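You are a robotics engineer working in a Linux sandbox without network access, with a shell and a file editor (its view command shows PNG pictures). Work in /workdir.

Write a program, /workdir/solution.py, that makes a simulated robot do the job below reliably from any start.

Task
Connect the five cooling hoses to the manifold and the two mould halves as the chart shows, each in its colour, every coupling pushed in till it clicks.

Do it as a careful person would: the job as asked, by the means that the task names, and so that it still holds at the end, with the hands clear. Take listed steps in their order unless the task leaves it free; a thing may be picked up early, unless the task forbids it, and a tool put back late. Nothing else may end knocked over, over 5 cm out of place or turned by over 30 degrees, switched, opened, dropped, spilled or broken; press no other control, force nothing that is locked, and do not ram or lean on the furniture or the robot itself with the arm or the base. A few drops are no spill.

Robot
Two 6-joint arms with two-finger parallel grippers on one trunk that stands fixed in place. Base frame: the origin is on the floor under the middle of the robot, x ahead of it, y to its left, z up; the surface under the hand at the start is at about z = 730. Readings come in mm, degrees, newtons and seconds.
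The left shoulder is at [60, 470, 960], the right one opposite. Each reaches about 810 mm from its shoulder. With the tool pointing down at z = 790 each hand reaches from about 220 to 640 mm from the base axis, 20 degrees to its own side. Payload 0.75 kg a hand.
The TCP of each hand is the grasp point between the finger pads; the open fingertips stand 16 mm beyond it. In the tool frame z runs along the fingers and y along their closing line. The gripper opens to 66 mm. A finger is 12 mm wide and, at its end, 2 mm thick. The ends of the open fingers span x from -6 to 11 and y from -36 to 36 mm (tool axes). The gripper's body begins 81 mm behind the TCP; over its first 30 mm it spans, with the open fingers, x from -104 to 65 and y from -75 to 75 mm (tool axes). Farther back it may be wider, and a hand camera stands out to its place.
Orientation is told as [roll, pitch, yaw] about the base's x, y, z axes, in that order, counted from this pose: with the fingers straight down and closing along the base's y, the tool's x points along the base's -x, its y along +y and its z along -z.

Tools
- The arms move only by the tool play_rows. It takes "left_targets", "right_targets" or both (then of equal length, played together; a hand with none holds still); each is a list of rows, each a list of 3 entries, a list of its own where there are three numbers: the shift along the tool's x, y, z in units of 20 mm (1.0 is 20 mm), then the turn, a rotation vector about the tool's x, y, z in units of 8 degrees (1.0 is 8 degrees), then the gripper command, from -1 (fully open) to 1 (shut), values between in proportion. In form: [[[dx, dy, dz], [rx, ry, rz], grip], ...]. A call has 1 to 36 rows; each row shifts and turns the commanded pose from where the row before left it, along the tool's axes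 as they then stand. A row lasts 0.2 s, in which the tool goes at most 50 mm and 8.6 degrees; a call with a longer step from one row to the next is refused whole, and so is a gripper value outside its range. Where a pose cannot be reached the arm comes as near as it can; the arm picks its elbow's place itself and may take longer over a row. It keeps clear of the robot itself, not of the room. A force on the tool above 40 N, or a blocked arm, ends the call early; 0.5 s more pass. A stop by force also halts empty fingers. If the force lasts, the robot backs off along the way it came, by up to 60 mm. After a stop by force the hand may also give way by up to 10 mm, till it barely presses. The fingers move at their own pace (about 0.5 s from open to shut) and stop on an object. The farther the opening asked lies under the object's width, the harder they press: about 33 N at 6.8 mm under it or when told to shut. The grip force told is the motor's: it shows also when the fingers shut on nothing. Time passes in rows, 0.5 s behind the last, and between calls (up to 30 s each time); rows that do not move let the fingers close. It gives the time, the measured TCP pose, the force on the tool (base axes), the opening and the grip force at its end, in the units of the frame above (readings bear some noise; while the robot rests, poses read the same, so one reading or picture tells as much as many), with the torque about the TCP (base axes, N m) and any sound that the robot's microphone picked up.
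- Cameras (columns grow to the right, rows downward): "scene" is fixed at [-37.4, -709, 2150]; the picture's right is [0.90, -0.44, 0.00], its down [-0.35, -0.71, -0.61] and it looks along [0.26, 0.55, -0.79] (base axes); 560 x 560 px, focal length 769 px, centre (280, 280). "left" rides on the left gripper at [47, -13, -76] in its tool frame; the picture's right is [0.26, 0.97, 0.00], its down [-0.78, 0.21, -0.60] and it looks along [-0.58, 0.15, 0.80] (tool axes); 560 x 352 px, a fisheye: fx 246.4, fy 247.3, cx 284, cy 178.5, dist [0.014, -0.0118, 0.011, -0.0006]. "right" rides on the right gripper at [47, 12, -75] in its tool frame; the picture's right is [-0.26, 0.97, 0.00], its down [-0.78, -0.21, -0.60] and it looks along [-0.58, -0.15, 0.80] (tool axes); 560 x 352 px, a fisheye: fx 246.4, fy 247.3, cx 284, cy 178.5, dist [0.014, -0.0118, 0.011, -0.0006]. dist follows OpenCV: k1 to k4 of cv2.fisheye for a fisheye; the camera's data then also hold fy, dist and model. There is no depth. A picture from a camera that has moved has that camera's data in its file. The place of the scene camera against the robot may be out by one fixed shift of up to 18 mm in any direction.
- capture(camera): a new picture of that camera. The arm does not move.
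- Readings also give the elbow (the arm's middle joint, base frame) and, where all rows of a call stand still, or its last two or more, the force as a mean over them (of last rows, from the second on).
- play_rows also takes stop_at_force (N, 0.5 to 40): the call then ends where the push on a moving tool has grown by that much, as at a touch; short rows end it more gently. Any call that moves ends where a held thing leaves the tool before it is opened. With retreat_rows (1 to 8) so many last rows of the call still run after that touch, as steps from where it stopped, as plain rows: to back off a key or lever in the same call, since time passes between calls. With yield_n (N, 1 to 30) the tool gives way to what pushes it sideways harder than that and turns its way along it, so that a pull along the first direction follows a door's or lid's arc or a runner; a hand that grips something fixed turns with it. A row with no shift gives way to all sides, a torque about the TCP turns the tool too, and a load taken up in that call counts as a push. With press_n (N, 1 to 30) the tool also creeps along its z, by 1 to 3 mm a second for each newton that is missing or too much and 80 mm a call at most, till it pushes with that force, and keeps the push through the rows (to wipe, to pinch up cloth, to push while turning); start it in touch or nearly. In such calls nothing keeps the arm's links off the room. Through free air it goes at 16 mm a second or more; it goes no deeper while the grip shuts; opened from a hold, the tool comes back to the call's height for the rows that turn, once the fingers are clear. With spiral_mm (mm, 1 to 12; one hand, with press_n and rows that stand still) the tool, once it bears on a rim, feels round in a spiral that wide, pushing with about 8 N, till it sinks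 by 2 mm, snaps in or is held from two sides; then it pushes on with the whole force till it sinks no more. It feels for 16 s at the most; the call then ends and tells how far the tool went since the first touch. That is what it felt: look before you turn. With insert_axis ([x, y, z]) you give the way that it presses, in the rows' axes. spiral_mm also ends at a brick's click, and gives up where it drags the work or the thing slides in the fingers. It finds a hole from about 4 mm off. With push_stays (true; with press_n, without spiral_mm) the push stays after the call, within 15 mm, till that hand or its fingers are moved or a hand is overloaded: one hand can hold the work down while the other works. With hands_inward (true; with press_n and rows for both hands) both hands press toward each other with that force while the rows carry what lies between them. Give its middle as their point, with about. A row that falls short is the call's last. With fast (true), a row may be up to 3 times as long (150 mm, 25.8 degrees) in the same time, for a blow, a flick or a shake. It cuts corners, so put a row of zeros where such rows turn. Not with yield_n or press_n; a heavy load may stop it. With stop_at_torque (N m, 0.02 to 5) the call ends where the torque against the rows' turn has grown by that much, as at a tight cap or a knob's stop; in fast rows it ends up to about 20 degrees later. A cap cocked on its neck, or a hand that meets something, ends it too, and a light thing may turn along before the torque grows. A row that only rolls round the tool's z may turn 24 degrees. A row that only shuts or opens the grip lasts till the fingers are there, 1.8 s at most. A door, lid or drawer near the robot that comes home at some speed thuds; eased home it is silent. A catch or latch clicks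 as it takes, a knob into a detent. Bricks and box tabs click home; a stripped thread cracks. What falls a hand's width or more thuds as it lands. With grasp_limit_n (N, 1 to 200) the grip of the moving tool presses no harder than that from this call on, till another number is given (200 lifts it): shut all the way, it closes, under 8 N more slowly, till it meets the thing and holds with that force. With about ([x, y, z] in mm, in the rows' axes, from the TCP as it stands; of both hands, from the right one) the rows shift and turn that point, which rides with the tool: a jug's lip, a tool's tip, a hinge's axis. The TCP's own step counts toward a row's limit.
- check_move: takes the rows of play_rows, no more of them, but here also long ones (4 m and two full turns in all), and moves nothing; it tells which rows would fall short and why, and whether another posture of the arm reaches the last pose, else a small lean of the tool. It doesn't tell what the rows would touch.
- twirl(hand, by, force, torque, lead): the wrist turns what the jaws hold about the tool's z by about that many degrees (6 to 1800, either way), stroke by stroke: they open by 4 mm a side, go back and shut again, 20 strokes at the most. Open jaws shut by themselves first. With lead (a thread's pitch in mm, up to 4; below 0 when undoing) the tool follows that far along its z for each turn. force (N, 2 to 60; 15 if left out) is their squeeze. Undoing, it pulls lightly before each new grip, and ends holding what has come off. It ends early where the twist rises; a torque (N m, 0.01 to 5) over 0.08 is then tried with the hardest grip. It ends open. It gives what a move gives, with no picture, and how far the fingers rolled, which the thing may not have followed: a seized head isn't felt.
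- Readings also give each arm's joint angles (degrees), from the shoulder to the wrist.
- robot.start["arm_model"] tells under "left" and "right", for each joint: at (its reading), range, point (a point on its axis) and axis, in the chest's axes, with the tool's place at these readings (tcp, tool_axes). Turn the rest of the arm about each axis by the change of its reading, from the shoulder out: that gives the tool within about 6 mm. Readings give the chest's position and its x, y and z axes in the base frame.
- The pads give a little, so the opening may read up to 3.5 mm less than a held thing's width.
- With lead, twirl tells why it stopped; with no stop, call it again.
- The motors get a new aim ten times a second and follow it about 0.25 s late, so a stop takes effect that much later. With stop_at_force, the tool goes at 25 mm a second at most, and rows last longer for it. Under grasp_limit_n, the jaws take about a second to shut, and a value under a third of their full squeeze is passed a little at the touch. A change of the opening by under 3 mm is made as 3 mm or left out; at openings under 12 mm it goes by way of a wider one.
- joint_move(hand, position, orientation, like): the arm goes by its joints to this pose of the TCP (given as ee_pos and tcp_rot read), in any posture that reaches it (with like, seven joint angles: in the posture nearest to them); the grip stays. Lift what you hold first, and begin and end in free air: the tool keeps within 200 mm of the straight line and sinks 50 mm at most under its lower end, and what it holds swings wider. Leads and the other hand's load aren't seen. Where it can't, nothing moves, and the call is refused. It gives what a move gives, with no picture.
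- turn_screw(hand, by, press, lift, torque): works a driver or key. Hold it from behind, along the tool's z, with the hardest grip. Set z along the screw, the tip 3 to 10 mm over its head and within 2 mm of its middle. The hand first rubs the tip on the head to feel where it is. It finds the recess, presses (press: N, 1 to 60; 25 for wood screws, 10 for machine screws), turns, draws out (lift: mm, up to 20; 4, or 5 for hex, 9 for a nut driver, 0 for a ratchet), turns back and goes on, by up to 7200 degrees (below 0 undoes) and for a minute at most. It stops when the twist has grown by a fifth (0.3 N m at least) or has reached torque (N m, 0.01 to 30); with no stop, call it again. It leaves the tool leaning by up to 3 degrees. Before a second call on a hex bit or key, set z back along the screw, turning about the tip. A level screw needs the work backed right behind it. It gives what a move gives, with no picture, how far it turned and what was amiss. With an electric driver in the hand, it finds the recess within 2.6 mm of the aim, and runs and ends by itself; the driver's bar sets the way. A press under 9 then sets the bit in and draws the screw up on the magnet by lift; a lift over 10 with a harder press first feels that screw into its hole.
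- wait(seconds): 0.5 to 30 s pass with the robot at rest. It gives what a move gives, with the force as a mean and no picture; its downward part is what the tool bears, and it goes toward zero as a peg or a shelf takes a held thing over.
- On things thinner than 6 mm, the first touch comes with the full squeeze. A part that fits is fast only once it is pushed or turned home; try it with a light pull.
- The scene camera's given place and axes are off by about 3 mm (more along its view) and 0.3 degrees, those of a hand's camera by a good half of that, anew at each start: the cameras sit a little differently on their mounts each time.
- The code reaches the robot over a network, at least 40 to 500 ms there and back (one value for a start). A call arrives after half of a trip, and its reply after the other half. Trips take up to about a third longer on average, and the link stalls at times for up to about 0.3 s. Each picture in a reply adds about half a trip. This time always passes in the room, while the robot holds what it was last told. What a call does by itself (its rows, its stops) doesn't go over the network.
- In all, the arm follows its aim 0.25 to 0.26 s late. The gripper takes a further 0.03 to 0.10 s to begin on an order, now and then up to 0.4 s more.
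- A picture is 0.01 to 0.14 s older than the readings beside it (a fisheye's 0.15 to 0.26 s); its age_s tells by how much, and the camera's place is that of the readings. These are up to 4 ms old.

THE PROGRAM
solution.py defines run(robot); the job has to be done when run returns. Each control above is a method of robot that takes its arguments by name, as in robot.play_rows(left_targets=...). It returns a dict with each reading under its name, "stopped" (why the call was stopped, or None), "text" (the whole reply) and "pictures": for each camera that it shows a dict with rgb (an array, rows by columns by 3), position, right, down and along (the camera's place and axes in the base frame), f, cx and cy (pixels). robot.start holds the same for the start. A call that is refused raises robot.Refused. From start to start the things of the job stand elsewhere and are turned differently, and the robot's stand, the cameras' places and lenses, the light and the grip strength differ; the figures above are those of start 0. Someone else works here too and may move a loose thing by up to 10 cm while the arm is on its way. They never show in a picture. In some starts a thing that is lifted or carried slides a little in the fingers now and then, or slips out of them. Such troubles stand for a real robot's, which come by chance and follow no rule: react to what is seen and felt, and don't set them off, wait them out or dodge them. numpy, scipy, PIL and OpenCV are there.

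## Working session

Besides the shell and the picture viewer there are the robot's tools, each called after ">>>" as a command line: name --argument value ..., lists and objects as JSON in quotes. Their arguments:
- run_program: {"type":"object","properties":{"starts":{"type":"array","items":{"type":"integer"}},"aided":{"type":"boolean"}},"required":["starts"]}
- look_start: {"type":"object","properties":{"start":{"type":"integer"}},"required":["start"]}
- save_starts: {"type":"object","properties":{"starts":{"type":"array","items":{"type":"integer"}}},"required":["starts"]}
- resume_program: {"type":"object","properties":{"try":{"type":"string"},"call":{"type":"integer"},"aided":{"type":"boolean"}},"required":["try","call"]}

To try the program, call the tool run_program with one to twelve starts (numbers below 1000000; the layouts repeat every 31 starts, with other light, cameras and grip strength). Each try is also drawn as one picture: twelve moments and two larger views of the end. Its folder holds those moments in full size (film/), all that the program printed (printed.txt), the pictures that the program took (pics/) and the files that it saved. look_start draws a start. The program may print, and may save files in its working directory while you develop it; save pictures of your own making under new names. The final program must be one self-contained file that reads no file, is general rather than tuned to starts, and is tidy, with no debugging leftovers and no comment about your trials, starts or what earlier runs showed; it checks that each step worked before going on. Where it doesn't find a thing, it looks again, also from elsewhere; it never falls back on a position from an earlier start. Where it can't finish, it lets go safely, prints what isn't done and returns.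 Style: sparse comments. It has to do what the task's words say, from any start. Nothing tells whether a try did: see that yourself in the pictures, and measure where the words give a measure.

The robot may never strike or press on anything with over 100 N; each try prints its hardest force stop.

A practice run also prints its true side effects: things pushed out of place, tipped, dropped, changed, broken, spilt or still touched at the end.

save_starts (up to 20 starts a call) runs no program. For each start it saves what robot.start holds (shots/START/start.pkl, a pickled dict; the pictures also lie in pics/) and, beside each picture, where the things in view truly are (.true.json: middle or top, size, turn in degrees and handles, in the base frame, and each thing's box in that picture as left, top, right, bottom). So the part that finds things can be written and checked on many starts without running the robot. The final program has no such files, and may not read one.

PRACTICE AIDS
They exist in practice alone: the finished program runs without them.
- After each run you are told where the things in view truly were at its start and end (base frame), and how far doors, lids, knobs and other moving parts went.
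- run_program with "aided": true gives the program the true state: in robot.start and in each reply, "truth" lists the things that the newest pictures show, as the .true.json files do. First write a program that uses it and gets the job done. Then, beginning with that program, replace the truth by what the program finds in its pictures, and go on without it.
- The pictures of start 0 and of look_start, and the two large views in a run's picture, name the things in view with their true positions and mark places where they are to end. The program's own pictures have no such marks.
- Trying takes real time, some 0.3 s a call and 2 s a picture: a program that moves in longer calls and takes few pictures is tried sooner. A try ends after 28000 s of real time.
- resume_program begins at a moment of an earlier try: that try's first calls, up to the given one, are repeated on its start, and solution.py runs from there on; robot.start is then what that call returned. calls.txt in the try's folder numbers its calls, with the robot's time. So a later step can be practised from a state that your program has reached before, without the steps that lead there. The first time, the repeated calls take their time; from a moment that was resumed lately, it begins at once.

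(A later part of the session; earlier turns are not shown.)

```bash
cd /workdir; cat src/f_plan.py; cat t30.py
```

```text
# ---------------------------------------------------------------- planning grasps

def box_points(low, high, spacing=16):
    return np.array(list(product(*[np.linspace(a, b, int((b - a) / spacing) + 2) for a, b in zip(low, high)])))


FINE_FINGER = np.array([np.interp(np.arange(-FINGER_TIP, 78, 6), -FINGER[:, 0], column) for column in FINGER.T]).T
HAND_BODY = np.vstack([box_points((-24, -75, -79), (24, 75, -78)), box_points((-33, -75, -101), (33, 75, -100)),
                       box_points((42, -30, -95), (66, 30, -65)), box_points((-104, -35, -91), (-60, 35, -90))])


def hand_points(opening):
    return np.vstack([finger_points(opening, FINE_FINGER)[:, :, [0, 1, 4, 5, 8, 9]].reshape(-1, 3), HAND_BODY])


def room_clearance(arm, pose, points):
    """How far the hand's points keep from all that is fixed, less a margin that grows toward the wrist."""
    p, R = tool_frame(pose)
    places = points @ R.T + p
    distances = [block_distance(places), box_distance(arm.calibration.to_base(places, R)[0], *ROBOT_STAND)]
    distances += [box_distance(places, *box) for box in KEEP_OUT]
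    return (np.min(distances, 0) - .05 * norm(points - HELD_POINT)).min()


def feasible(arm, poses, opening):
    """Whether the hand can follow the poses without a limit, a wrist flip or a knock."""
    if min(map(arm.spare_reach, poses)) < 10:
        return False
    q = arm.joints(poses[0])
    path = np.array([q] + arm.path(poses[1:], poses[0], q))
    if not arm.chain.well_within_limits(path) or np.abs(np.diff(path, axis=0)).max() > np.radians(30):
        return False
    points = hand_points(opening)
    return all(arm.spare_reach(pose) > 10 and room_clearance(arm, pose, points) > 1
               for a, b in zip(poses, poses[1:]) for pose in np.linspace(a, b, 4))


def backed_off(pose, distance):
    return moved(pose, -distance * tool_frame(pose)[1][:, 2])


def at_height(pose, height):
    return np.r_[pose[:2], height, pose[3:]]


def hose_balls(hoses, held=None, around=None):
    """Middles and radii of balls that fill the hoses, but for the stretch of one that is to be grasped."""
    balls = [np.zeros((0, 4))]
    for hose in hoses:
        line = hose.fine_line()
        own = [np.c_[line, np.full(len(line), HOSE_RADIUS)]]
        own += [np.c_[end.at(np.arange(-20, 21, 5)), [5, 5, 7, 8, 8, 8, 7, 4, 4]] for end in hose.ends]
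        own = np.vstack(own)
        balls.append(own[norm(own[:, :3] - around) > 40] if hose is held else own)
    return np.vstack(balls)


def ball_clearance(pose, opening, balls):
    """How far the balls keep from the space that the finger ends sweep."""
    p, R = tool_frame(pose)
    x, y, z = ((balls[:, :3] - p) @ R).T
    outside = np.c_[np.abs(x) - 6 - .3 * np.clip(FINGER_TIP - z, 0, 40), np.abs(y) - opening / 2 - 2, z - FINGER_TIP]
    return np.min(norm(np.maximum(outside, 0)) + np.minimum(outside.max(1), 0) - balls[:, 3], initial=30)


def headroom(pose, coupling, balls):
    """How far the balls over a coupling keep from the space that it sweeps when the hand backs off."""
    p, R = tool_frame(pose)
    balls = balls[balls[:, 2] > coupling.centre[2] + 6]
    ends = np.sort((coupling.at([-HALF_COUPLING, HALF_COUPLING]) - p) @ R[:, 0])
    return np.min(box_distance((balls[:, :3] - p) @ R[:, :2], (ends[0], -7), (ends[1], 7)) - balls[:, 3], initial=30)


@dataclass(eq=False)
class Grasp:
    """A way to take a coupling or, with no coupling given, a stretch of hose."""
    arm: Arm
    colour: str
    middle: np.ndarray
    axis: np.ndarray
    pitch: float
    roll: float
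    opening: float
    coupling: Coupling = None
    cost: float = 0.
    turns: int = 0
    draw: np.ndarray = None

    @property
    def radius(self):
        return SLEEVE_RADIUS if self.coupling else HOSE_RADIUS

    @property
    def grounded(self):
        return self.middle[2] < SLEEVE_RADIUS + 5 and self.middle[0] > TABLE_EDGE

    @property
    def flat(self):
        return self.grounded and abs(rise_of(self.axis)) < 8

    def pose(self):
        """The pose in which the shut fingers just reach what the thing lies on."""
        pose = np.r_[self.middle, yaw_of(self.axis) + 360 * self.turns, self.pitch + rise_of(self.axis), self.roll]
        p, R = tool_frame(pose)
        lowest = (finger_points(2 * self.radius, FINGER[:1]) @ R[2] + p[2]).min()
        floor = 0 if self.grounded and not self.coupling else self.middle[2] - SLEEVE_RADIUS
        return backed_off(pose, (floor - lowest) / -R[2, 2])

    def way_in(self):
        pose = self.pose()
        return [at_height(backed_off(pose, 55), TRAVEL_HEIGHT), backed_off(pose, 55), pose]

    def way_out(self):
        pose = self.pose()
        lifted = backed_off(pose, 55)
        return [lifted, np.r_[min(lifted[0], -85), lifted[1], max(CARRY_HEIGHT, lifted[2]), pose[3], self.pitch, 0]]

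    def moved_to(self, coupling):
        way = np.sign(self.axis @ self.coupling.axis)
        grasp = replace(self, middle=coupling.at((self.middle - self.coupling.centre) @ self.coupling.axis),
                        axis=way * coupling.axis, coupling=coupling)
        return grasp.turned_near(self.pose()[3])

    def turned_near(self, yaw):
        return replace(self, turns=round((yaw - yaw_of(self.axis)) / 360))


def rated_grasps(arms, colour, middle, axis, coupling, balls, pitches, rolls, failures):
    """Grasps at one place that keep clear of the room and the other hoses, each with a cost."""
    if not arms or middle[2] < HOSE_RADIUS - .5:
        return
    balls = balls[norm(balls[:, :3] - middle) < 90]
    for pitch, roll in product(pitches, rolls):
        grasp = Grasp(arms[0], colour, middle, axis, pitch, roll, 0, coupling)
        pose, rated = grasp.pose(), []
        above = headroom(pose, coupling, balls) if coupling else np.inf
        for play in (7, 4.5, 2.5) if above > 1 else ():
            opening = 2 * (grasp.radius + play)
            hoses = ball_clearance(pose, opening, balls)
            room = room_clearance(arms[0], pose, hand_points(opening)) if hoses > -2 else 0
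            if room > 1:
                rated.append((8 / play + 6 * ramp(hoses, 5, -2) ** 2 + 4 * ramp(room, 7, 1) ** 2, opening))
        for arm in arms if rated else ():
            cost, opening = min(rated)
            cost += (roll / 11) ** 2 + 4 * ramp(above, 9, 1) + 3 * ramp(arm.spare_reach(pose), 70, 10)
            cost += sum(3 + 3 * (old.arm is arm) + (old.roll == roll) for old in failures if norm(old.middle - middle) < 20)
            if arm.spare_reach(pose) > 10:
                yield replace(grasp, arm=arm, opening=opening, cost=cost)


def plugging_pose(arm, socket, pitch):
    """The pose at a socket, rolled about its axis to spare the arm's reach and keep the wrist bent, and its cost."""
    def strain(pose):
        q = arm.joints(moved(pose, -30 * AHEAD))
        return (8 * ramp(arm.spare_reach(pose), 120, 10) ** 2 + 3 * ramp(np.degrees(abs(q[4])), 20, 0)
                + 3 * ramp(arm.hardest_push(q), 27, 20) + (pose[5] / 25) ** 2)
    pose = min((np.r_[SOCKETS[socket] - 17 * AHEAD, 0, pitch, roll] for roll in range(-32, 33, 8)), key=strain)
    return pose, strain(pose)


def way_to_socket(grasp, socket):
    """Poses from the grasp to the socket. The hand turns early, so that the hose bows away from the mould."""
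    way = grasp.way_out()
    seated = plugging_pose(grasp.arm, socket, grasp.pitch)[0]
    front = at_height(moved(seated, -55 * AHEAD), CARRY_HEIGHT)
    if grasp.draw is not None:
        way.append(np.r_[grasp.draw, way[-1][2:]])
    return way + [way[-1] + (front - way[-1]) * [.4, .4, .4, .65, .4, .4], front, seated]


def draw_from_edge(hose, end, socket):
    """Where to draw an end first, if the other one would else be swept over the table's edge."""
    far = hose.line[-1 if end is hose.ends[0] else 0]
    pulled = max(norm(far - SOCKETS[socket]) + 20 - HOSE_LENGTH[hose.colour], 0)
    if hose.sockets() or far[0] - .4 * pulled > TABLE_EDGE + 45:
        return None
    taut = HOSE_LENGTH[hose.colour] + max(pulled, 30) + 30
    aside = np.sign(end.centre[1] - far[1]) * np.sqrt(taut ** 2 - (far[0] + 100) ** 2)
    return np.array([-100, np.clip(far[1] + aside, TABLE_TOP[0][1], TABLE_TOP[1][1])])


def plan_plugging(arms, hoses, hose, end, socket, failures):
    """The best grasp with which a coupling can be carried into a socket, or None."""
    balls = hose_balls(hoses, hose, end.centre)
    first = hose.ends[0].socket
    usual_yaw = 70 * np.sign(SOCKETS[socket][1] - SOCKETS[first][1]) if first else 0
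    pitches, rolls, grasps = (20, 26, 33), (0, 7, -7, 14, -14, 20, -20), []
    strains = {(arm, pitch): plugging_pose(arm, socket, pitch) for arm in arms for pitch in pitches}
    able = [arm for arm in arms if arm.spare_reach(strains[arm, pitches[-1]][0]) > 15]
    for along in (-4, -8, 0):
        for grasp in rated_grasps(able, end.colour, end.at(along), end.axis, end, balls, pitches, rolls, failures):
            grasp.cost += abs(along + 4) / 3 + (grasp.pitch - 20) / 5 + strains[grasp.arm, grasp.pitch][1]
            if grasp.cost < 18:
                grasps.append(grasp.turned_near(usual_yaw))
    for grasp in sorted(grasps, key=lambda grasp: grasp.cost)[:40]:
        if feasible(grasp.arm, grasp.way_in() + way_to_socket(grasp, socket), 16):
            drawing = replace(grasp, draw=draw_from_edge(hose, end, socket))
            return drawing if feasible(grasp.arm, way_to_socket(drawing, socket), 16) else grasp
    return None


# ---------------------------------------------------------------- the order of the work

def loop_depth(socket):
    """How far a finished hose stands out from the sockets' face."""
    return 73 + .3 * HOSE_LENGTH[COLOUR_AT[socket]]


@lru_cache
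def finished_loop(first, second):
    """Roughly where a hose runs once both its ends are plugged, seen from above."""
    a, b = (SOCKETS[socket][:2] - [SEATED + HALF_COUPLING, 0] for socket in (first, second))
    depth, bulge = (loop_depth(first) + a[0]) / .75, unit(a - b) * (230 - norm(a - b)) / 3
    return curve(a, bulge - [depth, 0], b, -bulge - [depth, 0], 50)


def snag_cost(line, far, socket, legs):
    """How badly the end at a line's start gets hooked, on its way to a socket, by legs of loops that it passes under."""
    harmless, cost = sorted((far[1], SOCKETS[socket][1])), 0
    for leg in legs:
        along = SOCKETS[leg][1]
        x, y, z = line[np.abs(line[:, 1] - along).argmin()]
        if abs(y - along) < 20 and z < max(10, 52 + .22 * x):
            cost += 10 * ramp(abs(along - np.clip(along, *harmless)), 20, 100) * ramp(x + loop_depth(leg), 10, 45)
    return cost


def overhangs(line):
    return end_of(line)[0] < TABLE_EDGE + 5


@dataclass(eq=False)
class Move:
    """One end of a hose goes to a socket. Its costs: snags, the end lying under a loop, and all that follows."""
    hose: Hose
    which: int
    socket: str
    snags: float
    cover: float
    sequel: float = 0.
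    pushing: bool = False

    SHIFT = 6.

    def shifting(self):
        return self.SHIFT + self.snags / 2

    def cost(self):
        return min(self.snags + self.cover, self.shifting()) + self.sequel


class Order:
    """Estimates the cost of the work that is left, which depends on the order of the hoses and the link that each gets."""

    def __init__(self, hoses):
        self.unfinished = frozenset(hose for hose in hoses if len(hose.sockets()) < 2)
        self.plugged = {socket for hose in hoses for socket in hose.sockets()}
        self.legs = frozenset(self.plugged - {socket for hose in self.unfinished for socket in hose.sockets()})
        self.upsets = {(hose, other): other.upset_by(hose) for hose, other in permutations(self.unfinished, 2)}
        self.least = lru_cache(None)(lambda hoses, legs: min(map(Move.cost, self.moves(hoses, legs)), default=0))

    @staticmethod
    def move(hose, which, socket, line, far, legs):
        gaps = [norm(finished_loop(a, b) - end_of(line)[:2]).min() for _, a, b in CHART if a in legs]
        return Move(hose, which, socket, snag_cost(line, far, socket, legs), Move.SHIFT * ramp(min(gaps, default=99), 35, 15))

    def first_move(self, hose, which, link, legs):
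        """The move of a loose hose's end. It pulls the other end along the row, or pushes it if that lies too near."""
        line, socket = hose.line_from(which), link[which]
        move = self.move(hose, which, socket, line, line[-1], legs)
        way = np.sign(line[-1, 1] - line[0, 1])
        pushed = .72 * HOSE_LENGTH[hose.colour] - way * (line[-1, 1] - SOCKETS[socket][1])
        pulled = int(np.clip(-pushed / Survey.STRIDE, 0, len(line) - 5))
        tail = line[::-1][pulled:pulled + len(line) // 2] + [-15, way * max(pushed, 0), 0]
        second = self.move(hose, 1 - which, link[1 - which], tail, SOCKETS[socket], legs)
        move.pushing = pushed > 80 or end_of(line[::-1])[0] > 0 or overhangs(line[::-1])
        over_edge = ramp(pushed, -45, -10) * ramp(end_of(line[::-1])[0], TABLE_EDGE + 68, TABLE_EDGE + 38)
        move.sequel = second.cost() + 8 * ramp(pushed, -30, 100) + 10 * move.pushing + 12 * over_edge
        return move

    def moves(self, hoses, legs):
        """All ways to go on with these hoses left and these legs of finished loops."""
        for hose, (colour, *link) in product(hoses, CHART):
            if colour != hose.colour or set(link) & (self.plugged | legs) != set(hose.sockets()):
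                continue
            if hose.sockets():
                (socket,), line = set(link) - set(hose.sockets()), hose.line_from(1)
                moves = [self.move(hose, 1, socket, line, line[-1], legs)]
            else:
                link = link if hose.line[0, 1] > hose.line[-1, 1] else link[::-1]
                moves = [self.first_move(hose, which, link, legs) for which in (0, 1)]
            rest = hoses - {hose}
            for move in moves:
                move.sequel += sum(self.upsets[hose, other] for other in rest) + self.least(rest, legs | set(link))
                yield move


class Shift:
    """Plans how to lay an end of a hose where it lies clear and can be plugged from."""

    def __init__(self, arms, hoses, legs, move, failures):
        self.arms, self.hoses, self.legs, self.failures = arms, hoses, legs, failures
        self.hose, self.socket, self.snagged = move.hose, move.socket, move.snags > 1
        self.line, self.end = move.hose.line_from(move.which), move.hose.end(move.which)
        self.far, self.tethered = self.line[-1, :2], bool(move.hose.sockets())

    def grasps(self, survey):
        """Grasps on the coupling or on the hose behind it, each with the way and the distance to the coupling."""
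        line, colour = self.line, self.hose.colour
        outermost = line[:, 0] if self.end else np.minimum.accumulate(line[::-1, 0])[::-1]
        seen = (survey.at(COLOURS.index(colour), line.copy()) > .6) & (outermost > TABLE_EDGE)
        places = [(self.end.at(-4), self.end.axis, 4, self.end)] if self.end else []
        places += [(line[n], unit(line[n - 2] - line[n + 2]), HALF_COUPLING + n * Survey.STRIDE, None)
                   for n in range(2, len(line) - 8 - 4 * self.tethered, 2) if seen[n - 1:n + 2].all()][:11]
        options = []
        for (middle, toward, ahead, coupling), way in product(places, (1, -1)):
            balls = hose_balls(self.hoses, self.hose, middle)
            snags = snag_cost(line[int(ahead / Survey.STRIDE):], self.far, self.socket, self.legs)
            grasps = list(rated_grasps(self.arms, colour, middle, way * toward, coupling, balls, (0, 20), (0, 13, -13, 26, -26), self.failures))
            for grasp in sorted(grasps, key=lambda grasp: grasp.cost)[:4]:
                options.append((grasp.cost + ahead / 25 + 2 * snags, grasp.turned_near(0), toward, ahead))
        return [option[1:] for option in sorted(options, key=lambda option: option[0])]

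    def leash(self, grasp, ahead):
        """How far the hand may go from a plugged other end."""
        return max(HOSE_LENGTH[grasp.colour] - ahead, norm(self.far - grasp.middle[:2]) + 5) if self.tethered else np.inf

    def places(self, grasp, toward, ahead, drawn):
        """Where the grasped point may go and by how much it turns, the best first."""
        options = np.mgrid[-240:-50:15, -640:140:15, -120:121:15].reshape(3, -1).T.astype(float)
        points, turns = options[:, :2], options[:, 2]
        axes = heading(yaw_of(toward) + turns)[:, :2]
        centres = points + ahead * axes
        now, far = grasp.middle[:2], self.far
        chords = norm(far - points)
        bend_now, bends = wrap(yaw_of(toward) - yaw_of(now - far)), wrap(yaw_of(axes) - yaw_of(points - far))
        others = cKDTree(hose_balls([hose for hose in self.hoses if hose is not self.hose])[:, :2])
        room = np.min([others.query(centres + along * axes)[0] for along in (-20, 0, 20)], 0)
        forward = np.maximum(((points - drawn[:2]) * axes).sum(1), 0)
        costs = (norm(points - drawn[:2]) / 70 + np.abs(turns) / 40 + forward * max(ahead - 100, 0) / 3000
                 + np.abs(centres[:, 1] - SOCKETS[self.socket][1]) / 300 + 3 * ramp(np.minimum(points, centres)[:, 0], -170, -230)
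                 + ((bends - bends.clip(*sorted((0, bend_now)))) / 25) ** 2
                 + 9 * ramp(room, 30 + ahead / 8, 6) ** 2 + 2 * ramp(others.query(points)[0], 22, 6)
                 + np.maximum(box_distance(centres, *LAY_DOWN), 0) + 99 * (chords > self.leash(grasp, ahead)))
        for place in [now + ahead * toward[:2]] + [old.middle[:2] for old in self.failures]:
            costs += 5 * ramp(norm(centres - place), 45, 20)
        if self.tethered:
            # A plugged hose that is laid down slack springs straight, out over the table's edge.
            aside = (centres[:, 1] - far[1]) * np.sign(SOCKETS[self.socket][1] - far[1])
            slack = np.maximum(.82 * HOSE_LENGTH[grasp.colour] - np.abs(aside), 0)
            squeezed = np.maximum(.75 * (HOSE_LENGTH[grasp.colour] - ahead) - chords, 0)
            costs += (slack / 30) ** 2 + 7 * (aside < 0) + (squeezed / 20) ** 2
        else:
            pushed = np.maximum(norm(far - now) - chords, 0)
            slid = far + pushed[:, None] * unit(far - self.line[-4, :2])
            costs += (pushed / 50) ** 2 + np.maximum(box_distance(slid, *TABLE_TOP) - max(box_distance(far, *TABLE_TOP), 0), 0) / 4
        return options[np.argsort(costs)[:min(250, np.sum(costs < 30))]]

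    def can_plug(self, end):
        def can(arm, turn):
            grasp = Grasp(arm, end.colour, end.centre, heading(yaw_of(end.axis) + turn), 26, 0, 16, end).turned_near(0)
            return arm.spare_reach(grasp.pose()) > 30 and feasible(arm, grasp.way_in() + way_to_socket(grasp, self.socket), 16)
        return any(can(arm, -15) and can(arm, 15) for arm in self.arms)

    def aloft(self, pose, grasp, toward, ahead, extra=0):
        """The pose so high that the drooping end clears the other hoses, and tipped up, within reach, if it hangs over the edge."""
        hanging = overhangs(self.line)
        rise = np.sqrt(max((self.leash(grasp, ahead) - 12 * hanging) ** 2 - norm(pose[:2] - self.far) ** 2, 0))
        height = max(CARRY_HEIGHT, min(45 + .75 * ahead + extra, TRAVEL_HEIGHT + 60 * hanging, SOCKET_HEIGHT + rise))
        tilt = hanging * min(ahead / 6, 35) * np.sign(grasp.axis @ toward)
        for share, lower_by in ((1, 0), (.6, 0), (.3, 0), (0, 0), (0, 30 * hanging)):
            raised = np.r_[pose[:2], max(height - lower_by, CARRY_HEIGHT), pose[3], pose[4] + share * tilt, pose[5]]
            if grasp.arm.spare_reach(raised) > 20:
                break
        return raised

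    def way_back(self, grasp, toward, ahead):
        """Poses that lift the end and draw it back from under other hoses, or out from behind the sockets' face."""
        lifted, drawn = grasp.way_out()
        drawn = moved(drawn, -heading(yaw_of(toward)) * min(ahead + 10, 75) * (grasp.coupling is None))
        if self.line[0, 0] > 0:
            drawn[:2] = min(max(-ahead - 35, -180), drawn[0]), self.line[self.line[:, 0] > 0][-1, 1]
            drawn[3] += wrap(yaw_of(drawn[:2] - self.far) - yaw_of(lifted[:2] - self.far))
        drawn[:2] = drawn[:2].clip(np.add(TABLE_TOP[0], 15), np.subtract(TABLE_TOP[1], (70, 15)))
        drawn = self.aloft(drawn, grasp, toward, ahead, 60 * self.snagged)
        return [lifted, at_height(drawn, max(lifted[2], drawn[2]))]

    def plan(self, survey):
        """A grasp and the poses to follow with it, or None."""
        def possible(grasp, ahead, way):
            return (all(norm(pose[:2] - self.far) <= self.leash(grasp, ahead) for pose in way)
                    and feasible(grasp.arm, grasp.way_in(), grasp.opening) and feasible(grasp.arm, grasp.way_in() + way, 16))

        options = ((grasp, toward, ahead, self.way_back(grasp, toward, ahead)) for grasp, toward, ahead in self.grasps(survey))
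        second_best = None
        for grasp, toward, ahead, (lifted, drawn) in islice((o for o in options if possible(o[0], *o[2:])), 6):
            for place in self.places(grasp, toward, ahead, drawn):
                axis = heading(yaw_of(toward) + place[2])
                useful = self.can_plug(Coupling(grasp.colour, np.r_[place[:2], SLEEVE_RADIUS] + ahead * axis, axis))
                down = np.r_[place[:2], 30, lifted[3] + place[2], grasp.pitch, 0]
                way = [lifted, drawn, self.aloft(down, grasp, toward, ahead), at_height(down, CARRY_HEIGHT), down]
                if (useful or not second_best) and possible(grasp, ahead, way):
                    second_best = grasp, way
                    if useful:
                        return grasp, way
        return second_best
exec(open('t4.py').read().split("if __name__=='__main__':\n  ims")[0])
job=mkjob(*sys.argv[1].split(':')); order=Order(job.hoses)
def why(arm,poses,opening=16):
    q=arm.joints(poses[0]); path=np.array([q]+arm.path(poses[1:],poses[0],q)); pts=hand_points(opening)
    m=np.degrees(np.minimum(path-arm.chain.limits[0],arm.chain.limits[1]-path).min(0))
    return 'reach %.0f limits %s step %.0f room %.0f'%(min(map(arm.spare_reach,poses)),m.round(),np.degrees(np.abs(np.diff(path,axis=0)).max()),min(room_clearance(arm,p,pts) for a,b in zip(poses,poses[1:]) for p in np.linspace(a,b,4)))
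for move in order.moves(order.unfinished,order.legs):
    sh=Shift(job.rig.arms,job.hoses,order.legs,move,[])
    for g,toward,ahead in sh.grasps(job.survey)[:6]:
        lifted,drawn=sh.way_back(g,toward,ahead); print(g.arm.side,g.pose(),lifted,drawn,why(g.arm,g.way_in()+[lifted,drawn]),sh.leash(g,ahead),[round(norm(p[:2]-sh.far)) for p in (lifted,drawn)])
        for place in sh.places(g,toward,ahead,drawn)[:4]:
            down = np.r_[place[:2], 30, lifted[3] + place[2], g.pitch, 0]
            way = [lifted, drawn, sh.aloft(down, g, toward, ahead), at_height(down, CARRY_HEIGHT), down]
            print('     ',way[2],why(g.arm,g.way_in()+way),round(norm(down[:2]-sh.far)))
```

```bash
cd /workdir; cat src/g_act.py src/h_job.py
```

```text
# ---------------------------------------------------------------- handling the hoses

def sighted(views, grasp, within):
    """The grasp, moved to where close pictures show the thing."""
    if grasp.coupling:
        guess = grasp.coupling
        if grasp.flat:
            guess = replace(guess, centre=np.r_[guess.centre[:2], SLEEVE_RADIUS], axis=heading(yaw_of(guess.axis)))
        fit = CouplingFit(views, guess)
        seen = fit.solve([5, 5, 2 * len(views)], [8, 3 * len(views)])
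        # A hose of its colour alongside makes a coupling seem larger, and so higher.
        if grasp.flat and abs(seen.centre[2] - SLEEVE_RADIUS) > 3.5:
            seen = fit.solve([5, 5, .3], [8, 1])
        pr('hover', seen.centre, seen.centre - grasp.coupling.centre, '%.0f %.0f m %.2f' % (yaw_of(seen.axis), rise_of(seen.axis), seen.match), truth_near(seen.centre))
        if seen.match > .25 and seen.is_near(grasp.coupling, within, 20):
            return grasp.moved_to(seen)
    else:
        offsets = np.outer(np.arange(-within, within + .1, .5), unit(cross(UP, grasp.axis)))
        strips = grasp.middle + offsets[:, None] + np.outer(np.arange(-12, 13, 3), grasp.axis)
        shown = sample(views[-1].maps, views[-1].project(strips))[..., COLOURS.index(grasp.colour)].mean(1)
        shown = ndi.gaussian_filter1d(shown, 5, mode='constant')
        best = np.argmax(shown - norm(offsets) / 60)
        pr('hover hose', offsets[best], '%.2f' % shown[best])
        if shown[best] > .45:
            return replace(grasp, middle=grasp.middle + offsets[best])
    raise Setback('it is not where it was')


def touch_down(rig, arm, pose, beyond):
    """Lowers the fingers by steps till they bear on something or are so far beyond the pose. Gives their height over it."""
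    rig.move(arm, backed_off(pose, 14))
    height, stalls = np.inf, 0
    for distance in np.arange(5, -beyond - 10, -3.):
        rig.move(arm, backed_off(pose, distance), free=False, pace=5)
        last, height = height, arm.pose()[2] - pose[2]
        pr('down', distance, arm.pose() - pose, arm.force)
        stalls = stalls + 1 if last - height < 1.2 else 0
        if height < -beyond:
            break
        if stalls >= (1 if arm.force[2] > 4 else 2):
            rig.move(arm, arm.pose(), free=False)
            break
    return height


def pick(rig, grasp):
    """Looks at the thing from close by, lowers the fingers round it and shuts them. Gives the grasp as made."""
    arm, other = grasp.arm, rig.other(grasp.arm)
    above, hover, _ = grasp.way_in()
    arm.grip = 1 - grasp.opening / 33
    rig.swing({arm: above, other: PARKED[other.side]})
    side_views = []
    if grasp.coupling and not grasp.flat:
        across = unit(cross(UP, grasp.axis))
        rig.move(arm, moved(hover, 20 * UP - 40 * np.copysign(1, across[0]) * across), rest=2)
        side_views.append(rig.look(arm))
    rig.move(arm, hover, rest=2)
    grasp = sighted([*side_views, rig.look(arm)], grasp, 14)
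    rig.move(arm, backed_off(grasp.pose(), 24), rest=2)
    with suppress(Setback):
        grasp = sighted([*side_views, rig.look(arm)], grasp, 8)
    pose = grasp.pose()
    rig.move(arm, backed_off(pose, 24), rest=2)
    rig.settle(arm, backed_off(pose, 22), tries=2)
    if touch_down(rig, arm, pose, 5 if grasp.grounded else .5) > 4.5 + abs(grasp.roll) / 8:
        raise Setback('the fingers came down on something')
    rig.jaws(arm, 0 if grasp.coupling else 3)
    pr('shut', arm.opening, arm.pose() - pose, arm.force)
    if not -3.6 < arm.opening - 2 * grasp.radius < 1:
        raise Setback('the fingers did not shut on it')
    arm.laden = True
    return grasp


def carry(rig, arm, way):
    """Follows the poses with a hose in the hand. Goes back along them if it is caught."""
    for n, pose in enumerate(way):
        with suppress(Setback):
            rig.move(arm, pose, pace=12, free=False)
        pr('carry', n, arm.pose()[:3] - pose[:3], arm.force, arm.opening)
        if arm.opening < 3:
            raise Setback('the hose slipped out')
        if norm(arm.pose()[:3] - pose[:3]) > 17:
            rig.move(arm, *way[max(n - 1, 0)::-1], pace=12, free=False)
            lower(rig, arm)
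            rig.jaws(arm, 25)
            arm.laden = False
            raise Setback('the hose is caught')
        arm.learn_sag()


def lower(rig, arm):
    """Lowers a hand by steps, till the fingers are on the table or on what lies there."""
    pose = arm.pose()
    for height in (30, 22, 15, 9):
        rig.move(arm, at_height(pose, height), free=False, pace=8)
        if arm.pose()[2] > height + 4:
            return


def let_go(rig, arm):
    """Opens the fingers and draws the hand up out of the hoses."""
    rig.jaws(arm, max(25, arm.opening))
    arm.laden = False
    clear = backed_off(arm.pose(), 45)
    rig.move(arm, clear, at_height(clear, max(clear[2], TRAVEL_HEIGHT)), pace=14)


def push(rig, arm, aim, force):
    """Pushes toward the socket while the hand circles about a pose, a little under it, so that the coupling does not jam."""
    aim = np.r_[arm.pose()[0] + 1, aim[1], aim[2] - .08 * force, aim[3:]]
    circle = [moved(aim, (turn / 4, .1 * force * np.sin(turn), .2 * force * np.cos(turn))) for turn in np.arange(1, 7) * np.pi / 3]
    with suppress(Setback):
        rig.move(arm, *circle, moved(aim, 2 * AHEAD), free=False, force=min(force, arm.hardest_push(arm.q)) * AHEAD)


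def push_home(rig, arm, goal, pushes):
    """Pushes with each force and twist in turn, steering in line, till a click is heard or the fingers have slid to the goal."""
    aim = goal.copy()
    for force, twist in pushes:
        if rig.clicked or arm.pose()[0] > goal[0]:
            break
        aim[1:3] += .8 * (goal - arm.pose())[1:3]
        aim[3] = goal[3] + twist * np.sign(arm.chain.shoulder[1])
        push(rig, arm, aim, force)
        pr('push', force, (arm.pose() - goal)[:3] + 15 * AHEAD, arm.force, twist)
    relax(rig, arm)


def relax(rig, arm):
    for _ in range(3):
        with suppress(Setback):
            return rig.move(arm, arm.pose(), free=False)


def push_from_behind(rig, arm, rear, latched=False):
    """Takes the hose at a coupling's rear, where the fingers cannot slide, and pushes it home. Tells whether it was there."""
    pushes = [(12, 0), (17, 0), *product((21, 25, 28), (0, 3, -3))]
    for back, higher in ((6, 2),) if latched else ((6, 2), (-1, 1.5), (7, 4)):
        if rig.clicked:
            break
        pose = backed_off(moved(rear, -back * AHEAD), -3)
        rig.jaws(arm, 23)
        rig.move(arm, pose, pace=6)
        rig.settle(arm, pose)
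        rig.jaws(arm, 0)
        pr('ferrule', arm.opening, arm.pose() - pose)
        if arm.opening < 4:
            return False
        push_home(rig, arm, moved(pose, (15 + back, 0, higher)), pushes[:3] if latched else pushes)
    return True


def reseat(rig, coupling, latched, visit):
    """Pushes a coupling home that stands out of its socket, with each arm that reaches it in turn. Tells whether it was there."""
    options = [(arm, *plugging_pose(arm, coupling.socket, 20)) for arm in rig.arms]
    options = [(arm, pose, strain) for arm, pose, strain in options if arm.spare_reach(pose) > 20] or options
    arm, pose, _ = sorted(options, key=lambda option: option[2])[visit % len(options)]
    pose[0], pose[2] = coupling.centre[0] - HALF_COUPLING, pose[2] + MOUTH[2]
    arm.grip, rig.clicked = 1 - 23 / 33, False
    rig.swing({arm: at_height(backed_off(pose, 55), TRAVEL_HEIGHT), rig.other(arm): PARKED[rig.other(arm).side]})
    rig.move(arm, backed_off(pose, 55), rest=2)
    seen = SeatedFit([rig.look(arm)], coupling).solve([4, 4, .5], [5, 1])
    pr('reseat', coupling.socket, seen.centre - SOCKETS[coupling.socket], seen.match, truth_near(seen.centre))
    if seen.match > .3:
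        pose[:2] = seen.at(-HALF_COUPLING)[:2]
    rig.move(arm, backed_off(pose, 20))
    return push_from_behind(rig, arm, pose, latched)


class Plugging:
    """Brings the coupling in a hand into a socket by sight and pushes it home."""
    NUDGES = ((0, 0), (0, .5), (.4, -2.2), (.4, 2.3), (2.4, .5), (-2.2, 0), (2.2, -1.8), (0, 3.5), (0, 0))
    LOOKOUTS = ((-24, 0, 0), (-28, 0, -5), (-20, 2, 3), (-32, -3, 2), (-18, 0, -6))
    # A bright sleeve blooms in the picture, and a dark one loses its rim.
    SEEMS_NEARER = {'red': -1.2, 'blue': -1., 'yellow': 1.4}

    def __init__(self, rig, grasp, socket):
        self.rig, self.arm, self.socket = rig, grasp.arm, socket
        self.mouth = SOCKETS[socket] + MOUTH
        self.way = way_to_socket(grasp, socket)
        p, R = tool_frame(np.r_[self.arm.pose()[:3], grasp.pose()[3:]])
        centre = (grasp.coupling.centre - p) @ R * [1, 0, 1]
        self.held = self.taken = replace(grasp.coupling, centre=centre, axis=grasp.coupling.axis @ R)
        self.farther = self.arm.farther

    def held_tip(self):
        """The tip in the tool frame. One finger hides part of the coupling, which so seems to lie toward the other."""
        tip = self.held.at(HALF_COUPLING)
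        return tip + (self.farther + self.SEEMS_NEARER[self.held.colour]) * unit(tip - self.arm.camera) + .03 * self.arm.camera * LEFT

    def tip(self):
        p, R = tool_frame(self.arm.pose())
        return p + R @ self.held_tip() - self.mouth

    def pose_for(self, *tip):
        """The hand's pose with the coupling along the socket's axis and its tip so far from the mouth."""
        R = tool_frame(self.way[-1])[1]
        R = rot(cross(R @ self.held.axis, AHEAD)) @ R
        return pose_of(self.mouth + tip - R @ self.held_tip(), R)

    def look_from(self, pose):
        self.rig.move(self.arm, pose, rest=2)
        if self.arm.opening < 11:
            raise Setback('the coupling slipped out')
        return self.rig.look(self.arm)

    def see_coupling(self, jolted):
        """Tips the hand forward to see against the table how the coupling sits in the fingers."""
        view = self.look_from(self.way[-1] + [-65, 0, -5, 0, -15, 0])
        p, R = view.tool
        seen = replace(self.taken, centre=p + R @ self.taken.centre, axis=R @ self.taken.axis)
        axes = np.c_[seen.axis, R[:, 1], cross(seen.axis, R[:, 1])]
        loose = 2 if jolted else 1
        seen = HeldFit([view], seen, blur=.6).solve([2 * loose, 1.5, 1.4 * loose], [.3, 2.5 * loose], axes)
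        self.held = replace(seen, centre=(seen.centre - p) @ R, axis=seen.axis @ R)
        pr('held', self.held.centre, 'from', self.taken.centre, 'ang', np.degrees(np.arcsin(self.held.axis[1:])), '%.0f' % np.degrees(np.arcsin(self.taken.axis[2])), 'm %.2f' % seen.match, view.sockets, 'now', self.tip(), truth_near(seen.centre))
        if seen.match < .3:
            raise Setback('the coupling is not seen in the fingers')
        if room_clearance(self.arm, self.pose_for(8, 0, 0), hand_points(15)) < 0 or self.arm.spare_reach(self.pose_for(8, 0, 0)) < 5:
            raise Setback('the coupling sits badly in the fingers')

    def see_socket(self):
        """Looks from places where the near finger leaves the socket in sight."""
        for n, tip in enumerate(self.LOOKOUTS):
            tip = rot(AHEAD * np.radians(self.way[-1][5])) @ (tip + .3 * self.arm.camera * LEFT)
            sockets = self.look_from(self.pose_for(*tip)).sockets
            pr('rings', sockets, self.tip())
            if self.socket in sockets or sockets and n >= 2:
                return
        raise Setback('the socket is not seen')

    def enter(self, across):
        """Tells whether the tip found the socket's mouth, and then pushes on till it clicks or the fingers slide."""
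        rig, arm = self.rig, self.arm
        for depth in (-14, -8, -3.5):
            rig.move(arm, self.pose_for(depth, *across))
        pr('near', self.tip())
        rig.move(arm, self.pose_for(1.3, *across), free=False, pace=2)
        pr('touch', self.tip(), arm.force)
        aim, depths = self.pose_for(LATCH_DEPTH + 1, *across), []
        for force in (6, 10, 13):
            push(rig, arm, aim, force)
            pr('push', force, self.tip(), arm.force)
            aim[1:3] = arm.pose()[1:3]
            depths.append(self.tip()[0])
            gain = depths[-1] - depths[0]
            if rig.clicked or force > 6 and (depths[-1] > 6.5 or gain > 2):
                push_home(rig, arm, aim, product((14, 17, 20, 23), [0]))
                return True
            if depths[-1] < .8 or force > 6 and depths[-1] < 2.5 and gain < 1:
                break
        relax(rig, arm)
        return False

    def find_mouth(self):
        for misses, across in enumerate(self.NUDGES):
            self.see_coupling(misses > 0)
            self.see_socket()
            if self.enter(np.multiply(across, (np.sign(self.arm.chain.shoulder[1]), 1))):
                self.arm.farther += .5 * np.clip(self.farther - self.arm.farther, -3, 3)
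                return
            # The tip met the face, which tells how far from the camera it truly is.
            self.farther -= 1.15 * np.clip(self.tip()[0] - .4, -4, 4)
            pr('missed', self.farther)
            self.rig.move(self.arm, self.pose_for(-12, 0, 0), pace=4)
        raise Setback('the coupling does not go in')

    def put_back(self):
        """Lays the coupling down as it lay, but beyond its socket, so that the hose is not pushed toward the table's edge."""
        pose, place = self.arm.pose(), self.way[1].copy()
        side = np.sign(place[3])
        place[1] = side * max(side * place[1], side * pose[1] + 70)
        self.rig.move(self.arm, moved(pose, -20 * AHEAD), self.way[-2], place, pace=10, free=False)

    def run(self):
        rig, arm = self.rig, self.arm
        carry(rig, arm, self.way[:-1])
        rig.clicked = False
        try:
            self.find_mouth()
        except Setback:
            if not rig.clicked:
                self.put_back()
                raise
        rig.plugged.add(self.socket)
        arm.laden = False
        rear = self.mouth + (min(self.tip()[0], 7) - 2 * HALF_COUPLING) * AHEAD
        push_from_behind(rig, arm, np.r_[rear, self.pose_for(0, 0, 0)[3:]])
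        if not rig.clicked:
            raise Setback('the coupling did not click')


# ---------------------------------------------------------------- the job

class Job:
    ROUNDS = 45

    def __init__(self, robot):
        self.rig = Rig(robot)
        self.plugged = self.rig.plugged
        self.hoses, self.failures = [], []
        self.vain_rounds, self.shifts = 0, Counter()
        self.reseats, self.doubtful = Counter(), []

    def all_plugged(self):
        return len(self.plugged) == len(SOCKETS)

    def find_mould(self):
        """Looks for the manifold's rings from several places, then shows the sockets to both hands."""
        rig = self.rig
        left, right = rig.arms
        for x, y, pitch in ((350, 220, 5), (300, 100, 5), (400, 320, 5), (280, 200, 25), (420, 120, 20), (300, 380, 20), (400, 20, 10)):
            rig.swing({left: np.array([x, y, 210, 0, pitch, 0.]), right: np.array([330, -300, 210, 0, 5, 0.])})
            rig.look(left)
            if rig.calibration.found:
                self.tour(SURVEY_STOPS[::-1])
                return

    def tour(self, stops):
        views = []
        for arm in self.rig.arms:
            arm.grip = -1.
        for stop in stops:
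            self.rig.swing(dict(zip(self.rig.arms, stop)))
            views += [self.rig.look(arm) for arm in self.rig.arms]
        return views

    def look_round(self):
        """Surveys the table, from other places after rounds that brought nothing."""
        aside = (0, 0, 35, -35)[self.vain_rounds % 4]
        self.vain_rounds += 1
        survey = Survey(self.tour(SURVEY_STOPS + aside * np.array([0, 1, 0, -.25, 0, 0])))
        self.hoses = [hose for colour in COLOURS for hose in survey.hoses(colour, self.plugged, self.hoses)]
        show(self, survey)
        return survey

    def options(self, moves):
        """The cheapest moves, each with a cost and a grasp to plug its end at once, or with none to shift the end first."""
        for move in sorted(moves, key=lambda move: move.cost() + move.hose.distance() / 30)[:8]:
            hose, end = move.hose, move.hose.end(move.which)
            allowed = not move.pushing or self.vain_rounds >= 8
            cost = move.sequel + hose.distance() / 30 + 3 * (not hose.sure)
            if allowed or overhangs(hose.line_from(move.which)):
                yield cost + move.shifting() + 1.5 * (1 + self.shifts[move.socket]), move, None
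            known = end and (hose.sure or not hose.sockets())
            grasp = allowed and known and plan_plugging(self.rig.arms, self.hoses, hose, end, move.socket, self.failures)
            pr('  option', hose.colour, move.which, move.socket, '%.0f' % hose.line[:, 0].mean(), 'snags %.1f cover %.1f sequel %.1f' % (move.snags, move.cover, move.sequel), grasp and '%s %.1f' % (grasp.arm.side, grasp.cost))
            if grasp:
                yield cost + move.snags + .4 * grasp.cost, move, grasp

    def plug(self, grasp, socket):
        pr('PLUG', grasp.colour, socket, grasp.arm.side, grasp.pose(), grasp.opening, tag('plug' + socket))
        self.failures.append(grasp)
        Plugging(self.rig, pick(self.rig, grasp), socket).run()
        print(f'The {grasp.colour} hose clicked into socket {socket}.')
        self.failures.pop()
        self.reseats.clear()
        self.shifts.clear()
        self.vain_rounds = 0

    def shift(self, grasp, way, socket):
        """Lays an end that is hidden, snagged, hemmed in or out of reach at a better place."""
        pr('SHIFT', grasp.colour, socket, grasp.arm.side, grasp.coupling is not None, grasp.pose(), grasp.opening, 'by', way[1][:4], '%.0f' % way[2][2], 'to', way[-1][:4], tag('shift'))
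        self.failures.append(grasp)
        self.shifts[socket] += 1
        pick(self.rig, grasp)
        carry(self.rig, grasp.arm, way[:-1])
        lower(self.rig, grasp.arm)
        grasp.arm.laden = False

    def step(self, survey):
        """Makes the cheapest move. Hoses that are begun, behind the sockets' face or at the table's edge go first."""
        order = Order(self.hoses)
        moves = list(order.moves(order.unfinished, order.legs))
        pressing = ([move for move in moves if move.hose.sockets()],
                    [move for move in moves if move.hose.line[:, 0].max() > 5],
                    [move for move in moves if move.hose.line[:, 0].min() < TABLE_EDGE + 18])
        for group in (*pressing, moves) if self.vain_rounds % 5 else (moves,):
            for _, move, grasp in sorted(self.options(group), key=lambda option: option[0]):
                if grasp:
                    return self.plug(grasp, move.socket)
                plan = Shift(self.rig.arms, self.hoses, order.legs, move, self.failures).plan(survey)
                if plan:
                    return self.shift(*plan, move.socket)

    def look_at_seats(self):
        """How much farther out than its neighbours each plugged coupling stands; endless if it is not seen."""
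        rig, seats = self.rig, {socket: (seated_in(socket), np.inf) for socket in sorted(self.plugged)}
        for side, sockets, pose in CHECK_STOPS:
            arm, sockets = rig.arms[SIDES.index(side)], self.plugged & set(sockets)
            if sockets:
                arm.grip = -1.
                rig.swing({arm: at_height(pose, TRAVEL_HEIGHT), rig.other(arm): PARKED[rig.other(arm).side]})
                rig.move(arm, pose, rest=2)
                view = rig.look(arm)
                fits = [SeatedFit([view], seated_in(socket)).solve([5, 4, .5], [5, 1]) for socket in sorted(sockets)]
                pr('seats', *['%s %s %.2f' % (f.socket, f.centre - SOCKETS[f.socket], f.match) for f in fits])
                fits = [fit for fit in fits if fit.match > .3]
                usual = np.median([fit.centre[0] for fit in fits] + [-SEATED])
                seats.update({fit.socket: (fit, usual - fit.centre[0]) for fit in fits})
        return dict(seats.values())

    def check_seats(self):
        """Pushes couplings home again that stand out, at the end also those that do by a little. Tells whether none was due."""
        seats = self.look_at_seats()
        self.doubtful = [coupling.socket for coupling, out in seats.items() if out > 2]
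        due = [coupling for coupling, out in seats.items()
               if self.reseats[coupling.socket] < (4 if out > 2 else out > 1 and self.all_plugged())]
        for coupling in due:
            pr('RESEAT', coupling.socket, coupling.centre, '%.1f' % seats[coupling], tag('reseat'))
            visit = self.reseats[coupling.socket]
            self.reseats[coupling.socket] += 1
            if not reseat(self.rig, coupling, seats[coupling] <= 2, visit) and seats[coupling] == np.inf:
                self.plugged.remove(coupling.socket)
            self.clear_hands()
        return not due

    def clear_hands(self):
        """Lays down what a hand still holds, and lifts both hands clear."""
        for arm in self.rig.arms:
            if arm.laden and arm.opening > 3:
                with suppress(Setback):
                    lower(self.rig, arm)
            for _ in range(3):
                if arm.laden or arm.pose()[2] < TRAVEL_HEIGHT - 25:
                    with suppress(Setback):
                        let_go(self.rig, arm)

    def work(self):
        """Works by rounds till all couplings are seen to be home. After any trouble it lets go and plans anew."""
        troubled = False
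        for _ in range(self.ROUNDS):
            try:
                if not self.rig.calibration.found:
                    self.find_mould()
                    continue
                if troubled or self.vain_rounds % 4 == 3 or self.all_plugged():
                    troubled = False
                    if self.check_seats() and self.all_plugged():
                        self.rig.swing({arm: PARKED[arm.side] for arm in self.rig.arms})
                        return
                if not self.all_plugged():
                    tag('survey')
                    self.step(self.look_round())
            except Exception as trouble:
                print(f'{type(trouble).__name__}: {trouble}')
                pr('SETBACK', trouble, '' if isinstance(trouble, Setback) else traceback.format_exc())
                troubled = any(arm.pose()[2] < CARRY_HEIGHT + 20 and arm.grip > 0 for arm in self.rig.arms)
            self.clear_hands()

    def report(self):
        undone = [socket for socket in SOCKETS if socket not in self.plugged or socket in self.doubtful]
        for socket in undone:
            print(f'Not done: no {COLOUR_AT[socket]} hose is seen to be home in socket {socket}.')
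        if not undone:
            print('All five hoses are connected.')
```

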